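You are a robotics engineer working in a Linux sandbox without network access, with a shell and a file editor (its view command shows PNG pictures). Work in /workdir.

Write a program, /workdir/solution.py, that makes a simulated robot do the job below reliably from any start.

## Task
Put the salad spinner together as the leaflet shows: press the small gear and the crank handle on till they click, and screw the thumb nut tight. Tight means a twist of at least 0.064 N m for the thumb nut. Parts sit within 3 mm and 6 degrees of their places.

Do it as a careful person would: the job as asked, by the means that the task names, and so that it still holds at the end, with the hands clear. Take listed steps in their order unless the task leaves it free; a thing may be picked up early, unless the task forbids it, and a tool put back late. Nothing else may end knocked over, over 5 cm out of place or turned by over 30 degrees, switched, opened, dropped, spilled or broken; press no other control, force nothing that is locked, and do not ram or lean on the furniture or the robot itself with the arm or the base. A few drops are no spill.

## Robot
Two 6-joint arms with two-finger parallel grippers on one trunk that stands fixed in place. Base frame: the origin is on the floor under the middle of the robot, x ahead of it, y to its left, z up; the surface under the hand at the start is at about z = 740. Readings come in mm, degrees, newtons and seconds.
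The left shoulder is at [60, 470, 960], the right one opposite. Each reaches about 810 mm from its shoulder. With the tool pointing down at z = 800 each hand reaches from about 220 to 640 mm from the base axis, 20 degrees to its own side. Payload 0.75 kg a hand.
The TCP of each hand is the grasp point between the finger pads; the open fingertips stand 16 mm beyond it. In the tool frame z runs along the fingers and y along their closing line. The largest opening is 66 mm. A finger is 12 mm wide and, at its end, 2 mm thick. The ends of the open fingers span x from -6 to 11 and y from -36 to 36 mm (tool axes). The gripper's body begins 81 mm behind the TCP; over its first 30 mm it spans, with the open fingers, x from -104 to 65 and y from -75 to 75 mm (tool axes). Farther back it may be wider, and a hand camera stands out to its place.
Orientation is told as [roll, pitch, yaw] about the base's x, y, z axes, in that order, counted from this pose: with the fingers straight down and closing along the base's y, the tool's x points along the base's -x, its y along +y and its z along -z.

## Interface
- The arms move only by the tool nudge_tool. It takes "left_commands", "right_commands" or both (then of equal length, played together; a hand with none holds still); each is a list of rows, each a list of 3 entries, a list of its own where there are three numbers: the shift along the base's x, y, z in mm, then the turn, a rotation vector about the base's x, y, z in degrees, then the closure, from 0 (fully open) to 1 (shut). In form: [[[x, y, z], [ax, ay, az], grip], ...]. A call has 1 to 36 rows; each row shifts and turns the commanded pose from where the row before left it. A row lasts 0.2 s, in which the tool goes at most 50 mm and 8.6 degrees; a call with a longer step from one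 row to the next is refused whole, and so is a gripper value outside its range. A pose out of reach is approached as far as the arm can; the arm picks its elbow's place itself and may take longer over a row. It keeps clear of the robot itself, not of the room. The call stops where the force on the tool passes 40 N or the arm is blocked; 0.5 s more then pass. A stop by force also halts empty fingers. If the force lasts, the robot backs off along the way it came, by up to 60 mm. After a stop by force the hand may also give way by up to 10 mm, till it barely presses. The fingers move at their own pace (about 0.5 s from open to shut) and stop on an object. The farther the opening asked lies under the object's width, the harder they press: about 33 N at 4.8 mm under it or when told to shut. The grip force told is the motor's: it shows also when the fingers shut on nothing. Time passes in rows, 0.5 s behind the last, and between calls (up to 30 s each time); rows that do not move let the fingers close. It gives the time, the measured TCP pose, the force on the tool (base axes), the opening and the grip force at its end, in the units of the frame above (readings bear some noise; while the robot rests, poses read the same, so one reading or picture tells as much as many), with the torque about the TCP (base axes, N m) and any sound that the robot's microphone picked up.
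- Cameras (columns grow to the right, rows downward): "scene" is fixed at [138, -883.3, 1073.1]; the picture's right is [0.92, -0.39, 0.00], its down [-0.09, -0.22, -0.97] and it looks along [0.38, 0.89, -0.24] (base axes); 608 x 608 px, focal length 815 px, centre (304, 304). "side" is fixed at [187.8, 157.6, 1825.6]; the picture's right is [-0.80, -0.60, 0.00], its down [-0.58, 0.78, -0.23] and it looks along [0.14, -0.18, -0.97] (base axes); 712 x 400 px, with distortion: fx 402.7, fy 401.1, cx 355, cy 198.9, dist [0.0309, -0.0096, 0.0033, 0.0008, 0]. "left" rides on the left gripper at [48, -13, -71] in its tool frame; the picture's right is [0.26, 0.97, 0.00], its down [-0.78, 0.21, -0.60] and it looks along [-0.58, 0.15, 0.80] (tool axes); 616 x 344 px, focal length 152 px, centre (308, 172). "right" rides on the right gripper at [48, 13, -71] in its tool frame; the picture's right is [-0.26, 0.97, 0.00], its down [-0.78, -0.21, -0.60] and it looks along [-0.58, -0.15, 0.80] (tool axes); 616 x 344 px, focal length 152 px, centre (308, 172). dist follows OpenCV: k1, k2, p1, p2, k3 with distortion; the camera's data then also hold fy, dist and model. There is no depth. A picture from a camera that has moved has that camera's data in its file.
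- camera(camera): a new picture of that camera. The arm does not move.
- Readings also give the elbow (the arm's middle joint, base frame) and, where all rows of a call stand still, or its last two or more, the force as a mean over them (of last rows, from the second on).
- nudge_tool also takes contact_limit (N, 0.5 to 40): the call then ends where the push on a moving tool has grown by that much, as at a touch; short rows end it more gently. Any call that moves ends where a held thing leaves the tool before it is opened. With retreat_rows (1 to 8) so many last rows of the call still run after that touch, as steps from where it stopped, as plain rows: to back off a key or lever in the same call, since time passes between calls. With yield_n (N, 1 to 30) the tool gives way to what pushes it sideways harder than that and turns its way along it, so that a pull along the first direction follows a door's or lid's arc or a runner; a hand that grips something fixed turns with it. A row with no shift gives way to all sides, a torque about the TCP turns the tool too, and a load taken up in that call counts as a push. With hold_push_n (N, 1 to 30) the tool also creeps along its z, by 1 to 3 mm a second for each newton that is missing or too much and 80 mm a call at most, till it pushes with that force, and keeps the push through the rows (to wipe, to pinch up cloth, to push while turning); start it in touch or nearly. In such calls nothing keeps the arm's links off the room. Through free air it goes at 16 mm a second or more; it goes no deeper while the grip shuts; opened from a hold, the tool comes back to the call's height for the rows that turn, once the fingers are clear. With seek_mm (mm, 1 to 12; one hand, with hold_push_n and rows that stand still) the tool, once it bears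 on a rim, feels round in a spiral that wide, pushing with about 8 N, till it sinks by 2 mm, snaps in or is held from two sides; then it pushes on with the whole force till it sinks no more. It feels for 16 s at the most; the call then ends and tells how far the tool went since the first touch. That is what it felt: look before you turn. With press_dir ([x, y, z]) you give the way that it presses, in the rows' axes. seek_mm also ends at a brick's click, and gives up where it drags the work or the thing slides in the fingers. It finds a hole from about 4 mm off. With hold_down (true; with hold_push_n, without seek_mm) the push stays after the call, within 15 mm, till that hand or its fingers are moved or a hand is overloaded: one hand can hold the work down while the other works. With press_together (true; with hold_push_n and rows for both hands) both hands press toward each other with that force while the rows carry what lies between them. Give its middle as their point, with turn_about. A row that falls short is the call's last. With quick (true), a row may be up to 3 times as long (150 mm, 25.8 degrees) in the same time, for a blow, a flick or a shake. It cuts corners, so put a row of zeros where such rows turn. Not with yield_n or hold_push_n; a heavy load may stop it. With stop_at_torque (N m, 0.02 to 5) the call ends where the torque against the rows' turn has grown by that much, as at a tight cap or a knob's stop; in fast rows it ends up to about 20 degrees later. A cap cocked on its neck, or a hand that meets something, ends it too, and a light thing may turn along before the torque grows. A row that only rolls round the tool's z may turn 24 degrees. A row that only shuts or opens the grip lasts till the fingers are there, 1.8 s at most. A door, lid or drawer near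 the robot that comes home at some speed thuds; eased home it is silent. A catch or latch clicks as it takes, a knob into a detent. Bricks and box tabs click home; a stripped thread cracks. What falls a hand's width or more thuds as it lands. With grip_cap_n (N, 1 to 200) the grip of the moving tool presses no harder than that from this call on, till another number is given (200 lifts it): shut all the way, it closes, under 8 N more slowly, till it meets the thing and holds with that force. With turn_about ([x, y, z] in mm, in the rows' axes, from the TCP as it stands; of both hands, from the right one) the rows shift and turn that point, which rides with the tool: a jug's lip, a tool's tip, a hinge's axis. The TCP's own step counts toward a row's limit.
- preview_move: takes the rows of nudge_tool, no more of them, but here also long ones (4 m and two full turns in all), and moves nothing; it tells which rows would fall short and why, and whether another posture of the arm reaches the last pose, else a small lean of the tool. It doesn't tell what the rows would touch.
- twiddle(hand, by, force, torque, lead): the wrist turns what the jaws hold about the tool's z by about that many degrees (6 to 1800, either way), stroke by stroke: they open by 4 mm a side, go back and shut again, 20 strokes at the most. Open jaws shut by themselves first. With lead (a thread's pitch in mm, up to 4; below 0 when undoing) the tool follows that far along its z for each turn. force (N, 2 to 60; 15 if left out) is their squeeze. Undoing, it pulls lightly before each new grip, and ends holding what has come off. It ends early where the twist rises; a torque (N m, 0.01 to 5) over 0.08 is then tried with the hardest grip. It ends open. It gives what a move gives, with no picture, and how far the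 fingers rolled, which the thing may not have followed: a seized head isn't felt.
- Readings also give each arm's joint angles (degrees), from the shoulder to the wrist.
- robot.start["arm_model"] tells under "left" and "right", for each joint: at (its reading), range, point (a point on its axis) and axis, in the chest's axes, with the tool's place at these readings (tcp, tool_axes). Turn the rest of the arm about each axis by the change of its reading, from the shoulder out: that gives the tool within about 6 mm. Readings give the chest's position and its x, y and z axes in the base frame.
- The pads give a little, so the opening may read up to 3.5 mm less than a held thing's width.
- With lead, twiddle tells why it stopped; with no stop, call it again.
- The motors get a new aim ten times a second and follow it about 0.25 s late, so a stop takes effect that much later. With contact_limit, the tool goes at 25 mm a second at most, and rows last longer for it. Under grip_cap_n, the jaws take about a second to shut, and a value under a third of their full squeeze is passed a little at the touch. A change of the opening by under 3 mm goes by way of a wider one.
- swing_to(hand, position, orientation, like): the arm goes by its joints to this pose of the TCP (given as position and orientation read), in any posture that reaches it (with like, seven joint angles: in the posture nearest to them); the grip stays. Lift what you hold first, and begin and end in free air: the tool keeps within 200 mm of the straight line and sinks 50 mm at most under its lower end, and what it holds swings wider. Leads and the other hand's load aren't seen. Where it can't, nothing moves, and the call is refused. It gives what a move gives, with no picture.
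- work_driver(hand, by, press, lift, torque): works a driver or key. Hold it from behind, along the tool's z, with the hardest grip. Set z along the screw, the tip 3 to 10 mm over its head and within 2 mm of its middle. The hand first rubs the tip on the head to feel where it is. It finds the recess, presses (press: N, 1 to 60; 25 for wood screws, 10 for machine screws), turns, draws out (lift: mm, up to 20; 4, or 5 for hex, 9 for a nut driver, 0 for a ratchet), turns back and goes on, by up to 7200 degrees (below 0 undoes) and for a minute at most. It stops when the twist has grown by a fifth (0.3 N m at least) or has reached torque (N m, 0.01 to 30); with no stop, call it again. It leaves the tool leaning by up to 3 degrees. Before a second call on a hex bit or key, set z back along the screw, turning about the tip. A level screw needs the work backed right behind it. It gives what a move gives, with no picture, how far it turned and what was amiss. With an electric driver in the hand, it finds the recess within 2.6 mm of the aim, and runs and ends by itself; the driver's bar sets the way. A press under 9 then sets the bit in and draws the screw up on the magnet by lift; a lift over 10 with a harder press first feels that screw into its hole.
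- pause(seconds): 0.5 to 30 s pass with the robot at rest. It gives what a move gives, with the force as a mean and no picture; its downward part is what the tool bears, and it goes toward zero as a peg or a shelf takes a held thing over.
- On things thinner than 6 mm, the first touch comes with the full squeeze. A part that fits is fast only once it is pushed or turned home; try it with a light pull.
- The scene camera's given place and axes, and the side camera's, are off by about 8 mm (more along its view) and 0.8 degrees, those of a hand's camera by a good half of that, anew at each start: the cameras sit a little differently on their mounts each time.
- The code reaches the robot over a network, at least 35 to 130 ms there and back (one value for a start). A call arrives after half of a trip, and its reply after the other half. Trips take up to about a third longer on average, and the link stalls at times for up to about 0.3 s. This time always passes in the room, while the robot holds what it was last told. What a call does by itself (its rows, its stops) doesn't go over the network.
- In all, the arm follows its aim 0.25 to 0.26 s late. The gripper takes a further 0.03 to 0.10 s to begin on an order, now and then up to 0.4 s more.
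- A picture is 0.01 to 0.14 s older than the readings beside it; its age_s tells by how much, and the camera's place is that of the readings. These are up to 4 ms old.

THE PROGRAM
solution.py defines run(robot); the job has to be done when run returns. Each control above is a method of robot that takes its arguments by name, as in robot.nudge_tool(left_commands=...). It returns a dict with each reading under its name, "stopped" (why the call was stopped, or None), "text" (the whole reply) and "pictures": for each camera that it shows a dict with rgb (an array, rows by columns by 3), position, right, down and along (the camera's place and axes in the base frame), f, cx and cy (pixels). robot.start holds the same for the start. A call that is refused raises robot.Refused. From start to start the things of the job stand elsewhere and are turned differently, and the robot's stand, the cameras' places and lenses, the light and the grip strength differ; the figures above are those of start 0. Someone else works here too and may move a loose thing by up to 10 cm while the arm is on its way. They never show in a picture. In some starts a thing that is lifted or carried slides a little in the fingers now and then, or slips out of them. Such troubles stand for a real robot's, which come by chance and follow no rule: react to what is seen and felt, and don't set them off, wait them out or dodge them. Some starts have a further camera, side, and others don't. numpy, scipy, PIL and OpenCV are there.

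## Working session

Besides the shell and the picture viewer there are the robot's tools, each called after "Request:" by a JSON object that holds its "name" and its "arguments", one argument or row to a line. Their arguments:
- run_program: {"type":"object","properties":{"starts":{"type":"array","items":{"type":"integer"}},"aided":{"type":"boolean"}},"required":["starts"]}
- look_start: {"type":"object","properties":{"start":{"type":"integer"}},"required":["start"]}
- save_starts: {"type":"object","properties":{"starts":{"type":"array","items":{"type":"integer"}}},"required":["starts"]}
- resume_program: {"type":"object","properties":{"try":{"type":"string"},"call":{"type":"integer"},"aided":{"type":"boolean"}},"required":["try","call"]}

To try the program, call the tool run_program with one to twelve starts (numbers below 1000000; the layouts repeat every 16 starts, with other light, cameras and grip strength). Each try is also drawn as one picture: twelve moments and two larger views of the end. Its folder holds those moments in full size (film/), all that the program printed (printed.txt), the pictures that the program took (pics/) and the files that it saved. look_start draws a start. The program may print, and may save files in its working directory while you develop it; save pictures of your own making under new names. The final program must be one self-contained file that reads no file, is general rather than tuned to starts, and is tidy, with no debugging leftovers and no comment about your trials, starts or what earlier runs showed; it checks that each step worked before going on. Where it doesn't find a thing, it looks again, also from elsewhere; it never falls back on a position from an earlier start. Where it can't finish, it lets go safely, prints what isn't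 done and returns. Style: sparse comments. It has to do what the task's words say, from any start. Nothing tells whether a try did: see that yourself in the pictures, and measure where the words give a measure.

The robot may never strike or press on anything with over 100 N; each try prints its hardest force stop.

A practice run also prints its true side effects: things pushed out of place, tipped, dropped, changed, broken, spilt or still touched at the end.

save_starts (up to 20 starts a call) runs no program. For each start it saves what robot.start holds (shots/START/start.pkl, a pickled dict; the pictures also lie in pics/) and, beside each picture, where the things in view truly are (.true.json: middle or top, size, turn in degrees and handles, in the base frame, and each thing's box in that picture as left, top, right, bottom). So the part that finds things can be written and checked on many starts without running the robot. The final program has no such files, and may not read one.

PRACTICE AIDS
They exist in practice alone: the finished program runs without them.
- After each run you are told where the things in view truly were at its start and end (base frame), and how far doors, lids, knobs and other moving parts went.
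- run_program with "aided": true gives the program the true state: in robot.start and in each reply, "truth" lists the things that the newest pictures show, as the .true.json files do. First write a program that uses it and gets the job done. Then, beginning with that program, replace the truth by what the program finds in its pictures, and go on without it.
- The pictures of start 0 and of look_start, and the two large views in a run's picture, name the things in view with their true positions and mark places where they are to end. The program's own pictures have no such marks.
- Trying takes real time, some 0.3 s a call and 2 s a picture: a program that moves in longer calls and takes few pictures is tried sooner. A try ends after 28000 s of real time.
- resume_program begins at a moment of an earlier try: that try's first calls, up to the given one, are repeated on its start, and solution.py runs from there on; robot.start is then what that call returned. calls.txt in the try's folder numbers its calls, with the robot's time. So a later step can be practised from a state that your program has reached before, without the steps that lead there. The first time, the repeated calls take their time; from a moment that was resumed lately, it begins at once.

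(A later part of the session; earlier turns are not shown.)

Request:
{"name": "run_program", "arguments": {
  "starts": [330,331,332,333,334,335,336,337,338,339,340,341]
}}

```text
start 330: the program ran to its end; ended at 463 s after 401 calls; force stops 0; side effects: none; picture: runs/093_start330/film.png
truly, at the start (base frame, mm): spinner bowl middle [533.0, 48.0, 783.0], turned -77.0 degrees; spinner basket middle [426.0, 393.0, 776.0], turned -94.0 degrees; drive disc middle [571.0, 276.0, 766.0], turned -94.0 degrees; spinner lid middle [552.0, -210.0, 771.0], turned -90.0 degrees; crank wheel middle [381.0, -310.0, 762.0], turned 57.0 degrees; small gear middle [589.0, -342.0, 751.0], turned 129.0 degrees; thumb nut middle [316.0, 2.0, 747.0], turned 106.0 degrees; crank handle middle [347.0, -154.0, 759.0], turned -48.0 degrees; black parts tray middle [490.0, -255.0, 746.0], turned -90.0 degrees; grey parts tray middle [497.0, 337.0, 746.0], turned -94.0 degrees
truly, at the end (base frame, mm): spinner bowl middle [358.0, 45.0, 783.0], turned -79.0 degrees; spinner basket middle [357.0, 45.0, 781.0], turned -133.0 degrees; drive disc middle [358.0, 43.0, 829.0], turned -133.0 degrees; spinner lid middle [357.0, 43.0, 847.0], turned -124.0 degrees; crank wheel middle [323.0, -6.0, 859.0], turned -127.0 degrees; small gear middle [358.0, 43.0, 848.0], turned 103.0 degrees; thumb nut middle [328.0, 1.0, 870.0], turned 104.0 degrees; crank handle middle [300.0, -37.0, 878.0], turned -4.0 degrees; grey parts tray middle [497.0, 337.0, 746.0], turned -94.0 degrees; black parts tray middle [490.0, -255.0, 746.0], turned -90.0 degrees; green napkin middle [497.0, -586.0, 758.0]
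The salad spinner is put together.

start 331: the program ran to its end; ended at 461 s after 408 calls; force stops 0; side effects: none; picture: runs/093_start331/film.png
truly, at the start (base frame, mm): spinner bowl middle [343.0, -57.0, 783.0], turned -102.0 degrees; spinner basket middle [352.0, 271.0, 776.0], turned -88.0 degrees; drive disc middle [509.0, 172.0, 766.0], turned -88.0 degrees; spinner lid middle [501.0, -305.0, 771.0], turned -93.0 degrees; crank wheel middle [325.0, -265.0, 762.0], turned -66.0 degrees; small gear middle [552.0, 4.0, 747.0], turned 43.0 degrees; thumb nut middle [491.0, -523.0, 747.0], turned 169.0 degrees; crank handle middle [523.0, -92.0, 755.0], turned -150.0 degrees; grey parts tray middle [429.0, 224.0, 746.0], turned -88.0 degrees; black parts tray middle [437.0, -347.0, 746.0], turned -93.0 degrees
truly, at the end (base frame, mm): spinner bowl middle [354.0, -19.0, 783.0], turned -100.0 degrees; spinner basket middle [354.0, -19.0, 781.0], turned -113.0 degrees; drive disc middle [354.0, -20.0, 829.0], turned -113.0 degrees; spinner lid middle [354.0, -20.0, 847.0], turned -131.0 degrees; crank wheel middle [314.0, -65.0, 859.0], turned -136.0 degrees; small gear middle [354.0, -20.0, 848.0], turned -9.0 degrees; thumb nut middle [320.0, -59.0, 870.0], turned 136.0 degrees; crank handle middle [286.0, -92.0, 878.0], turned -130.0 degrees; black parts tray middle [437.0, -347.0, 746.0], turned -93.0 degrees; grey parts tray middle [434.0, 223.0, 746.0], turned -88.0 degrees; green napkin middle [448.0, -686.0, 758.0]
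The salad spinner is put together.

start 332: the program ran to its end; ended at 475 s after 386 calls; force stops 0; side effects: none; picture: runs/093_start332/film.png
truly, at the start (base frame, mm): spinner bowl middle [576.0, -24.0, 783.0], turned 76.0 degrees; spinner basket middle [411.0, 311.0, 776.0], turned -84.0 degrees; drive disc middle [575.0, 224.0, 766.0], turned -84.0 degrees; spinner lid middle [572.0, -279.0, 772.0], turned 64.0 degrees; crank wheel middle [395.0, -374.0, 762.0], turned -90.0 degrees; small gear middle [349.0, 4.0, 747.0], turned -31.0 degrees; thumb nut middle [298.0, -390.0, 747.0], turned 70.0 degrees; crank handle middle [297.0, -229.0, 755.0], turned -166.0 degrees; black parts tray middle [490.0, -305.0, 746.0], turned -90.0 degrees; grey parts tray middle [491.0, 270.0, 746.0], turned -84.0 degrees
truly, at the end (base frame, mm): spinner bowl middle [369.0, 3.0, 783.0], turned 80.0 degrees; spinner basket middle [370.0, 3.0, 781.0], turned -114.0 degrees; drive disc middle [370.0, 3.0, 829.0], turned -114.0 degrees; spinner lid middle [370.0, 2.0, 847.0], turned -136.0 degrees; crank wheel middle [327.0, -41.0, 859.0], turned -133.0 degrees; small gear middle [370.0, 3.0, 848.0], turned -31.0 degrees; thumb nut middle [334.0, -34.0, 870.0], turned 95.0 degrees; crank handle middle [301.0, -69.0, 878.0], turned -133.0 degrees; black parts tray middle [490.0, -305.0, 746.0], turned -90.0 degrees; grey parts tray middle [491.0, 270.0, 746.0], turned -84.0 degrees; green napkin middle [498.0, -636.0, 758.0]
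The salad spinner is put together.

start 333: the program ran to its end; ended at 484 s after 414 calls; force stops 0; side effects: none; picture: runs/093_start333/film.png
truly, at the start (base frame, mm): spinner bowl middle [514.0, 110.0, 783.0], turned 91.0 degrees; spinner basket middle [355.0, 461.0, 776.0], turned -89.0 degrees; drive disc middle [510.0, 360.0, 766.0], turned -89.0 degrees; spinner lid middle [502.0, -110.0, 771.0], turned -90.0 degrees; crank wheel middle [367.0, -272.0, 762.0], turned -96.0 degrees; small gear middle [300.0, -42.0, 751.0], turned -7.0 degrees; thumb nut middle [538.0, -237.0, 751.0], turned 136.0 degrees; crank handle middle [286.0, -175.0, 759.0], turned -105.0 degrees; black parts tray middle [440.0, -155.0, 746.0], turned -90.0 degrees; grey parts tray middle [431.0, 413.0, 746.0], turned -89.0 degrees; green napkin middle [448.0, -486.0, 758.0]
truly, at the end (base frame, mm): spinner bowl middle [350.0, 83.0, 783.0], turned 91.0 degrees; spinner basket middle [350.0, 83.0, 781.0], turned -132.0 degrees; drive disc middle [350.0, 82.0, 829.0], turned -136.0 degrees; spinner lid middle [349.0, 82.0, 847.0], turned -122.0 degrees; crank wheel middle [318.0, 31.0, 859.0], turned -118.0 degrees; small gear middle [350.0, 82.0, 848.0], turned 121.0 degrees; thumb nut middle [323.0, 39.0, 870.0], turned 171.0 degrees; crank handle middle [300.0, -3.0, 878.0], turned -115.0 degrees; grey parts tray middle [431.0, 413.0, 746.0], turned -89.0 degrees; black parts tray middle [440.0, -155.0, 746.0], turned -90.0 degrees; green napkin middle [448.0, -486.0, 758.0]
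The salad spinner is put together.

start 334: the program ran to its end; ended at 453 s after 396 calls; force stops 0; side effects: none; picture: runs/093_start334/film.png
truly, at the start (base frame, mm): spinner bowl middle [486.0, 50.0, 783.0], turned -173.0 degrees; spinner basket middle [475.0, 373.0, 776.0], turned -84.0 degrees; drive disc middle [638.0, 285.0, 766.0], turned -84.0 degrees; spinner lid middle [606.0, -231.0, 771.0], turned -85.0 degrees; crank wheel middle [445.0, -324.0, 762.0], turned -90.0 degrees; small gear middle [446.0, -80.0, 747.0], turned 88.0 degrees; thumb nut middle [349.0, -287.0, 747.0], turned 167.0 degrees; crank handle middle [491.0, -450.0, 755.0], turned -14.0 degrees; black parts tray middle [540.0, -255.0, 746.0], turned -90.0 degrees
truly, at the end (base frame, mm): spinner bowl middle [410.0, 6.0, 783.0], turned -172.0 degrees; spinner basket middle [410.0, 6.0, 781.0], turned -124.0 degrees; drive disc middle [410.0, 6.0, 829.0], turned -129.0 degrees; spinner lid middle [411.0, 6.0, 847.0], turned -136.0 degrees; crank wheel middle [368.0, -35.0, 859.0], turned -136.0 degrees; small gear middle [410.0, 6.0, 848.0], turned 56.0 degrees; thumb nut middle [374.0, -29.0, 870.0], turned -158.0 degrees; crank handle middle [340.0, -62.0, 878.0], turned 39.0 degrees; black parts tray middle [540.0, -255.0, 746.0], turned -90.0 degrees; grey parts tray middle [555.0, 332.0, 746.0], turned -84.0 degrees; green napkin middle [548.0, -586.0, 758.0]
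The salad spinner is put together.

start 335: the program ran to its end; ended at 464 s after 398 calls; force stops 0; side effects: none; picture: runs/093_start335/film.png
truly, at the start (base frame, mm): spinner bowl middle [512.0, 53.0, 783.0], turned 179.0 degrees; spinner basket middle [375.0, 384.0, 776.0], turned -96.0 degrees; drive disc middle [516.0, 264.0, 766.0], turned -96.0 degrees; spinner lid middle [491.0, -214.0, 771.0], turned -87.0 degrees; crank wheel middle [332.0, -299.0, 762.0], turned -51.0 degrees; small gear middle [510.0, -364.0, 751.0], turned 118.0 degrees; thumb nut middle [269.0, 54.0, 747.0], turned -4.0 degrees; crank handle middle [417.0, -396.0, 759.0], turned 115.0 degrees; black parts tray middle [432.0, -262.0, 746.0], turned -87.0 degrees; grey parts tray middle [444.0, 326.0, 746.0], turned -96.0 degrees
truly, at the end (base frame, mm): spinner bowl middle [358.0, -3.0, 783.0], turned 175.0 degrees; spinner basket middle [357.0, -3.0, 781.0], turned -137.0 degrees; drive disc middle [357.0, -4.0, 829.0], turned -92.0 degrees; spinner lid middle [357.0, -5.0, 847.0], turned -125.0 degrees; crank wheel middle [322.0, -54.0, 859.0], turned -125.0 degrees; small gear middle [357.0, -4.0, 848.0], turned 166.0 degrees; thumb nut middle [328.0, -47.0, 870.0], turned -27.0 degrees; crank handle middle [300.0, -86.0, 878.0], turned 81.0 degrees; grey parts tray middle [444.0, 326.0, 746.0], turned -96.0 degrees; black parts tray middle [432.0, -262.0, 746.0], turned -87.0 degrees; green napkin middle [447.0, -586.0, 758.0]
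The salad spinner is put together.

start 336: the program ran to its end; ended at 520 s after 437 calls; force stops 0; side effects: none; picture: runs/093_start336/film.png
truly, at the start (base frame, mm): spinner bowl middle [516.0, -25.0, 783.0], turned 6.0 degrees; spinner basket middle [367.0, 336.0, 776.0], turned -89.0 degrees; drive disc middle [521.0, 232.0, 766.0], turned -89.0 degrees; spinner lid middle [497.0, -257.0, 771.0], turned -91.0 degrees; crank wheel middle [304.0, -365.0, 762.0], turned 93.0 degrees; small gear middle [381.0, 18.0, 747.0], turned -8.0 degrees; thumb nut middle [266.0, 21.0, 747.0], turned -18.0 degrees; crank handle middle [389.0, -103.0, 755.0], turned -173.0 degrees; black parts tray middle [434.0, -300.0, 746.0], turned -91.0 degrees; grey parts tray middle [443.0, 286.0, 746.0], turned -89.0 degrees
truly, at the end (base frame, mm): spinner bowl middle [377.0, 2.0, 783.0], turned 9.0 degrees; spinner basket middle [377.0, 1.0, 781.0], turned -120.0 degrees; drive disc middle [377.0, 2.0, 829.0], turned -118.0 degrees; spinner lid middle [377.0, 1.0, 847.0], turned -134.0 degrees; crank wheel middle [336.0, -42.0, 859.0], turned -133.0 degrees; small gear middle [377.0, 2.0, 848.0], turned 64.0 degrees; thumb nut middle [342.0, -35.0, 870.0], turned -8.0 degrees; crank handle middle [310.0, -70.0, 878.0], turned -163.0 degrees; black parts tray middle [434.0, -300.0, 746.0], turned -91.0 degrees; grey parts tray middle [443.0, 286.0, 746.0], turned -89.0 degrees; green napkin middle [448.0, -636.0, 758.0]
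The salad spinner is put together.

start 337: the program ran to its end; ended at 457 s after 393 calls; force stops 0; side effects: none; picture: runs/093_start337/film.png
truly, at the start (base frame, mm): spinner bowl middle [465.0, 35.0, 783.0], turned -90.0 degrees; spinner basket middle [353.0, 382.0, 776.0], turned -89.0 degrees; drive disc middle [508.0, 280.0, 766.0], turned -89.0 degrees; spinner lid middle [502.0, -210.0, 771.0], turned -90.0 degrees; crank wheel middle [320.0, -308.0, 762.0], turned 27.0 degrees; small gear middle [314.0, -216.0, 751.0], turned -148.0 degrees; thumb nut middle [330.0, -71.0, 747.0], turned -135.0 degrees; crank handle middle [391.0, -416.0, 755.0], turned -20.0 degrees; black parts tray middle [440.0, -255.0, 746.0], turned -90.0 degrees; grey parts tray middle [429.0, 334.0, 746.0], turned -89.0 degrees
truly, at the end (base frame, mm): spinner bowl middle [367.0, -2.0, 783.0], turned -90.0 degrees; spinner basket middle [367.0, -3.0, 781.0], turned -130.0 degrees; drive disc middle [367.0, -3.0, 829.0], turned -118.0 degrees; spinner lid middle [367.0, -4.0, 847.0], turned -133.0 degrees; crank wheel middle [326.0, -48.0, 859.0], turned -132.0 degrees; small gear middle [367.0, -3.0, 848.0], turned -175.0 degrees; thumb nut middle [332.0, -41.0, 870.0], turned -143.0 degrees; crank handle middle [300.0, -76.0, 878.0], turned 38.0 degrees; grey parts tray middle [429.0, 334.0, 746.0], turned -89.0 degrees; black parts tray middle [440.0, -255.0, 746.0], turned -90.0 degrees; green napkin middle [447.0, -586.0, 758.0]
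The salad spinner is put together.

start 338: the program ran to its end; ended at 504 s after 420 calls; force stops 0; side effects: none; picture: runs/093_start338/film.png
truly, at the start (base frame, mm): spinner bowl middle [555.0, 84.0, 783.0], turned -99.0 degrees; spinner basket middle [423.0, 420.0, 776.0], turned -88.0 degrees; drive disc middle [580.0, 321.0, 766.0], turned -88.0 degrees; spinner lid middle [552.0, -160.0, 771.0], turned -90.0 degrees; crank wheel middle [388.0, -316.0, 762.0], turned -17.0 degrees; small gear middle [364.0, 28.0, 747.0], turned -134.0 degrees; thumb nut middle [291.0, -64.0, 747.0], turned 3.0 degrees; crank handle middle [290.0, -222.0, 755.0], turned -102.0 degrees; grey parts tray middle [500.0, 373.0, 746.0], turned -88.0 degrees; black parts tray middle [490.0, -205.0, 746.0], turned -90.0 degrees
truly, at the end (base frame, mm): spinner bowl middle [355.0, 35.0, 783.0], turned -101.0 degrees; spinner basket middle [355.0, 36.0, 781.0], turned -128.0 degrees; drive disc middle [355.0, 35.0, 829.0], turned -126.0 degrees; spinner lid middle [354.0, 34.0, 847.0], turned -127.0 degrees; crank wheel middle [317.0, -13.0, 859.0], turned -131.0 degrees; small gear middle [355.0, 35.0, 848.0], turned -130.0 degrees; thumb nut middle [323.0, -6.0, 870.0], turned 80.0 degrees; crank handle middle [292.0, -42.0, 878.0], turned -89.0 degrees; grey parts tray middle [500.0, 373.0, 746.0], turned -88.0 degrees; black parts tray middle [490.0, -205.0, 746.0], turned -90.0 degrees; green napkin middle [498.0, -536.0, 758.0]
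The salad spinner is put together.

start 339: the program ran to its end; ended at 428 s after 357 calls; force stops 0; side effects: none; picture: runs/093_start339/film.png
truly, at the start (base frame, mm): spinner bowl middle [445.0, 73.0, 783.0], turned -105.0 degrees; spinner basket middle [426.0, 444.0, 776.0], turned -98.0 degrees; drive disc middle [562.0, 318.0, 766.0], turned -98.0 degrees; spinner lid middle [552.0, -160.0, 771.0], turned -90.0 degrees; crank wheel middle [377.0, -290.0, 762.0], turned 84.0 degrees; small gear middle [423.0, -117.0, 751.0], turned 126.0 degrees; thumb nut middle [516.0, -333.0, 751.0], turned -117.0 degrees; crank handle middle [560.0, -287.0, 759.0], turned 79.0 degrees; black parts tray middle [490.0, -205.0, 746.0], turned -90.0 degrees; grey parts tray middle [493.0, 384.0, 746.0], turned -98.0 degrees
truly, at the end (base frame, mm): spinner bowl middle [354.0, 39.0, 783.0], turned -106.0 degrees; spinner basket middle [355.0, 39.0, 781.0], turned -153.0 degrees; drive disc middle [354.0, 38.0, 829.0], turned -136.0 degrees; spinner lid middle [354.0, 38.0, 847.0], turned -124.0 degrees; crank wheel middle [321.0, -12.0, 859.0], turned -119.0 degrees; small gear middle [354.0, 38.0, 848.0], turned 123.0 degrees; thumb nut middle [326.0, -4.0, 870.0], turned 32.0 degrees; crank handle middle [302.0, -47.0, 877.0], turned 119.0 degrees; grey parts tray middle [493.0, 384.0, 746.0], turned -98.0 degrees; black parts tray middle [490.0, -205.0, 746.0], turned -90.0 degrees; green napkin middle [497.0, -536.0, 758.0]
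The salad spinner is put together.

start 340: the program ran to its end; ended at 476 s after 421 calls; force stops 0; side effects: none; picture: runs/093_start340/film.png
truly, at the start (base frame, mm): spinner bowl middle [420.0, -29.0, 783.0], turned 83.0 degrees; spinner basket middle [429.0, 288.0, 776.0], turned -89.0 degrees; drive disc middle [584.0, 187.0, 766.0], turned -89.0 degrees; spinner lid middle [552.0, -310.0, 771.0], turned -90.0 degrees; crank wheel middle [372.0, -429.0, 762.0], turned 149.0 degrees; small gear middle [306.0, -170.0, 747.0], turned -55.0 degrees; thumb nut middle [422.0, -301.0, 751.0], turned -22.0 degrees; crank handle middle [334.0, -263.0, 759.0], turned -91.0 degrees; black parts tray middle [490.0, -355.0, 746.0], turned -90.0 degrees; grey parts tray middle [505.0, 240.0, 746.0], turned -89.0 degrees; green napkin middle [497.0, -686.0, 758.0]
truly, at the end (base frame, mm): spinner bowl middle [357.0, -8.0, 783.0], turned 88.0 degrees; spinner basket middle [358.0, -8.0, 781.0], turned -117.0 degrees; drive disc middle [358.0, -8.0, 829.0], turned -117.0 degrees; spinner lid middle [359.0, -7.0, 847.0], turned -134.0 degrees; crank wheel middle [317.0, -50.0, 859.0], turned -136.0 degrees; small gear middle [358.0, -8.0, 848.0], turned -47.0 degrees; thumb nut middle [324.0, -44.0, 870.0], turned 1.0 degrees; crank handle middle [290.0, -77.0, 878.0], turned -98.0 degrees; black parts tray middle [490.0, -355.0, 746.0], turned -90.0 degrees; grey parts tray middle [505.0, 240.0, 746.0], turned -89.0 degrees
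Trouble: stopped in row 12 (left hand): the held thing left the tool; the commanded pose is now the measured one.
The salad spinner is put together.

start 341: the program ran to its end; ended at 486 s after 423 calls; force stops 0; side effects: none; picture: runs/093_start341/film.png
truly, at the start (base frame, mm): spinner bowl middle [515.0, -15.0, 783.0], turned -90.0 degrees; spinner basket middle [440.0, 305.0, 776.0], turned -93.0 degrees; drive disc middle [586.0, 192.0, 766.0], turned -93.0 degrees; spinner lid middle [552.0, -260.0, 771.0], turned -90.0 degrees; crank wheel middle [382.0, -359.0, 762.0], turned -7.0 degrees; small gear middle [365.0, 42.0, 747.0], turned 97.0 degrees; thumb nut middle [377.0, -127.0, 747.0], turned 94.0 degrees; crank handle middle [333.0, -274.0, 759.0], turned 179.0 degrees; black parts tray middle [490.0, -305.0, 746.0], turned -90.0 degrees; grey parts tray middle [511.0, 251.0, 746.0], turned -93.0 degrees
truly, at the end (base frame, mm): spinner bowl middle [353.0, 6.0, 783.0], turned -88.0 degrees; spinner basket middle [353.0, 6.0, 781.0], turned -127.0 degrees; drive disc middle [353.0, 6.0, 829.0], turned -96.0 degrees; spinner lid middle [354.0, 7.0, 847.0], turned -126.0 degrees; crank wheel middle [320.0, -42.0, 859.0], turned -124.0 degrees; small gear middle [354.0, 6.0, 848.0], turned 124.0 degrees; thumb nut middle [325.0, -34.0, 870.0], turned 97.0 degrees; crank handle middle [298.0, -74.0, 878.0], turned -148.0 degrees; black parts tray middle [490.0, -305.0, 746.0], turned -90.0 degrees; grey parts tray middle [511.0, 251.0, 746.0], turned -93.0 degrees; green napkin middle [497.0, -636.0, 758.0]
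The salad spinner is put together.
```

```bash
cd /workdir && cmp solution.py solution_092.py && echo same && cat runs/093_start340/printed.txt && ls runs/093_start340 && grep -n -i "left the tool\|thud\|click\|crack" runs/093_start340/calls.txt | cut -c1-260
```

```text
same
Trouble: stopped in row 12 (left hand): the held thing left the tool; the commanded pose is now the measured one.
The salad spinner is put together.
calls.txt
film
film.png
pics
printed.txt
solution.py
```

View /workdir/runs/093_start340/film.png

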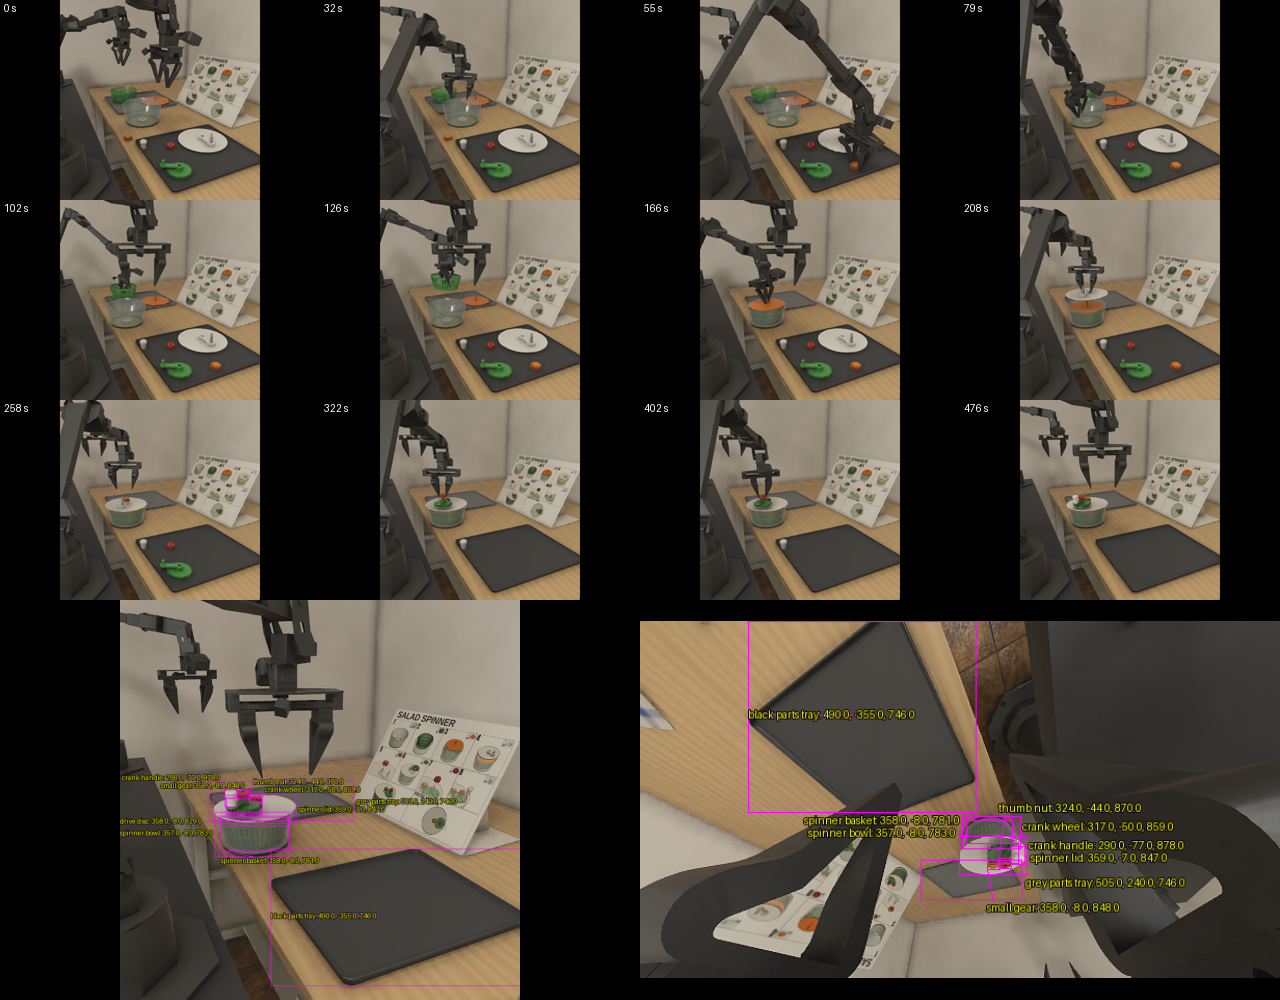

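```bash
cd /workdir; head -5 runs/093_start340/calls.txt | cut -c1-220; awk 'NR>=70 && NR<=125' runs/093_start340/calls.txt | cut -c1-170; grep -n "snap\|TIGHT\|stop_at_torque\|def " solution.py | sed -n '/turn_till_tight/,$p' | head -60; grep -n "snap\|TIGHT" solution.py; grep -n "open(\|pickle\|imwrite\|np.save\|np.load\|truth" solution.py
```

```text
1 0.1 s camera
2 1.9 s nudge_tool
3 1.9 s camera
4 3.9 s nudge_tool
5 4.0 s camera
70 93.0 s nudge_tool
71 93.9 s nudge_tool
72 94.0 s camera
73 95.3 s nudge_tool
74 96.1 s nudge_tool
75 96.9 s nudge_tool
76 97.9 s nudge_tool
77 98.7 s nudge_tool
78 99.5 s nudge_tool
79 100.6 s nudge_tool
80 102.0 s nudge_tool
81 103.4 s nudge_tool
82 106.2 s nudge_tool
83 107.4 s nudge_tool
84 107.5 s camera
85 108.3 s nudge_tool
86 108.3 s camera
87 108.5 s camera
88 110.8 s nudge_tool
89 111.8 s nudge_tool
90 111.8 s camera
91 113.1 s nudge_tool
92 113.8 s nudge_tool
93 114.0 s camera
94 115.5 s nudge_tool
95 116.2 s nudge_tool
96 116.3 s camera
97 117.6 s nudge_tool
98 118.4 s nudge_tool
99 119.2 s nudge_tool
100 120.2 s nudge_tool
101 121.0 s nudge_tool
102 121.7 s nudge_tool
103 122.9 s nudge_tool
104 124.3 s nudge_tool
105 125.7 s nudge_tool
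106 127.6 s nudge_tool
107 127.7 s camera
108 128.0 s camera
109 129.3 s nudge_tool
110 130.3 s nudge_tool
111 131.1 s nudge_tool
112 131.9 s nudge_tool
113 131.9 s camera
114 132.9 s nudge_tool
115 133.7 s nudge_tool
116 134.5 s nudge_tool
117 135.2 s nudge_tool
118 136.0 s nudge_tool
119 136.8 s nudge_tool
120 137.6 s nudge_tool
121 137.6 s camera
122 138.6 s nudge_tool
123 139.4 s nudge_tool
124 140.2 s nudge_tool
125 142.2 s nudge_tool
1670:    def turn_till_tight(self, arm, free):
1684:    def screw_nut(self):
1695:            stopped = arm.roll(150 - arm.twist, 20.0 if self.strokes < FREE_STROKES else 9.0, stop_at_torque=0.08)
1716:    def turn_crank(self):
1723:    def let_go(self):
1737:    def attempt(self, step, tries=8):
1747:    def steps(self):
1756:    def clear_hands(self):
1761:def run(robot):
631:        self.robot, self.reading, self.snapped = robot, robot.start, False
640:        self.snapped |= "snap" in str(reply.get("heard"))
840:            if self.link.snapped:
1351:        name, self.link.snapped = arm.holds, False
1509:            if self.link.snapped:
1515:        if not self.link.snapped:
1522:        depth, self.link.snapped = seat.entry - seat.home, False
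1542:            if name in CLICKS and self.link.snapped:
1547:                if name in CLICKS and self.link.snapped:
1613:        if name in CLICKS and not self.link.snapped:
1616:        if not (self.link.snapped if name in CLICKS else seated):
```

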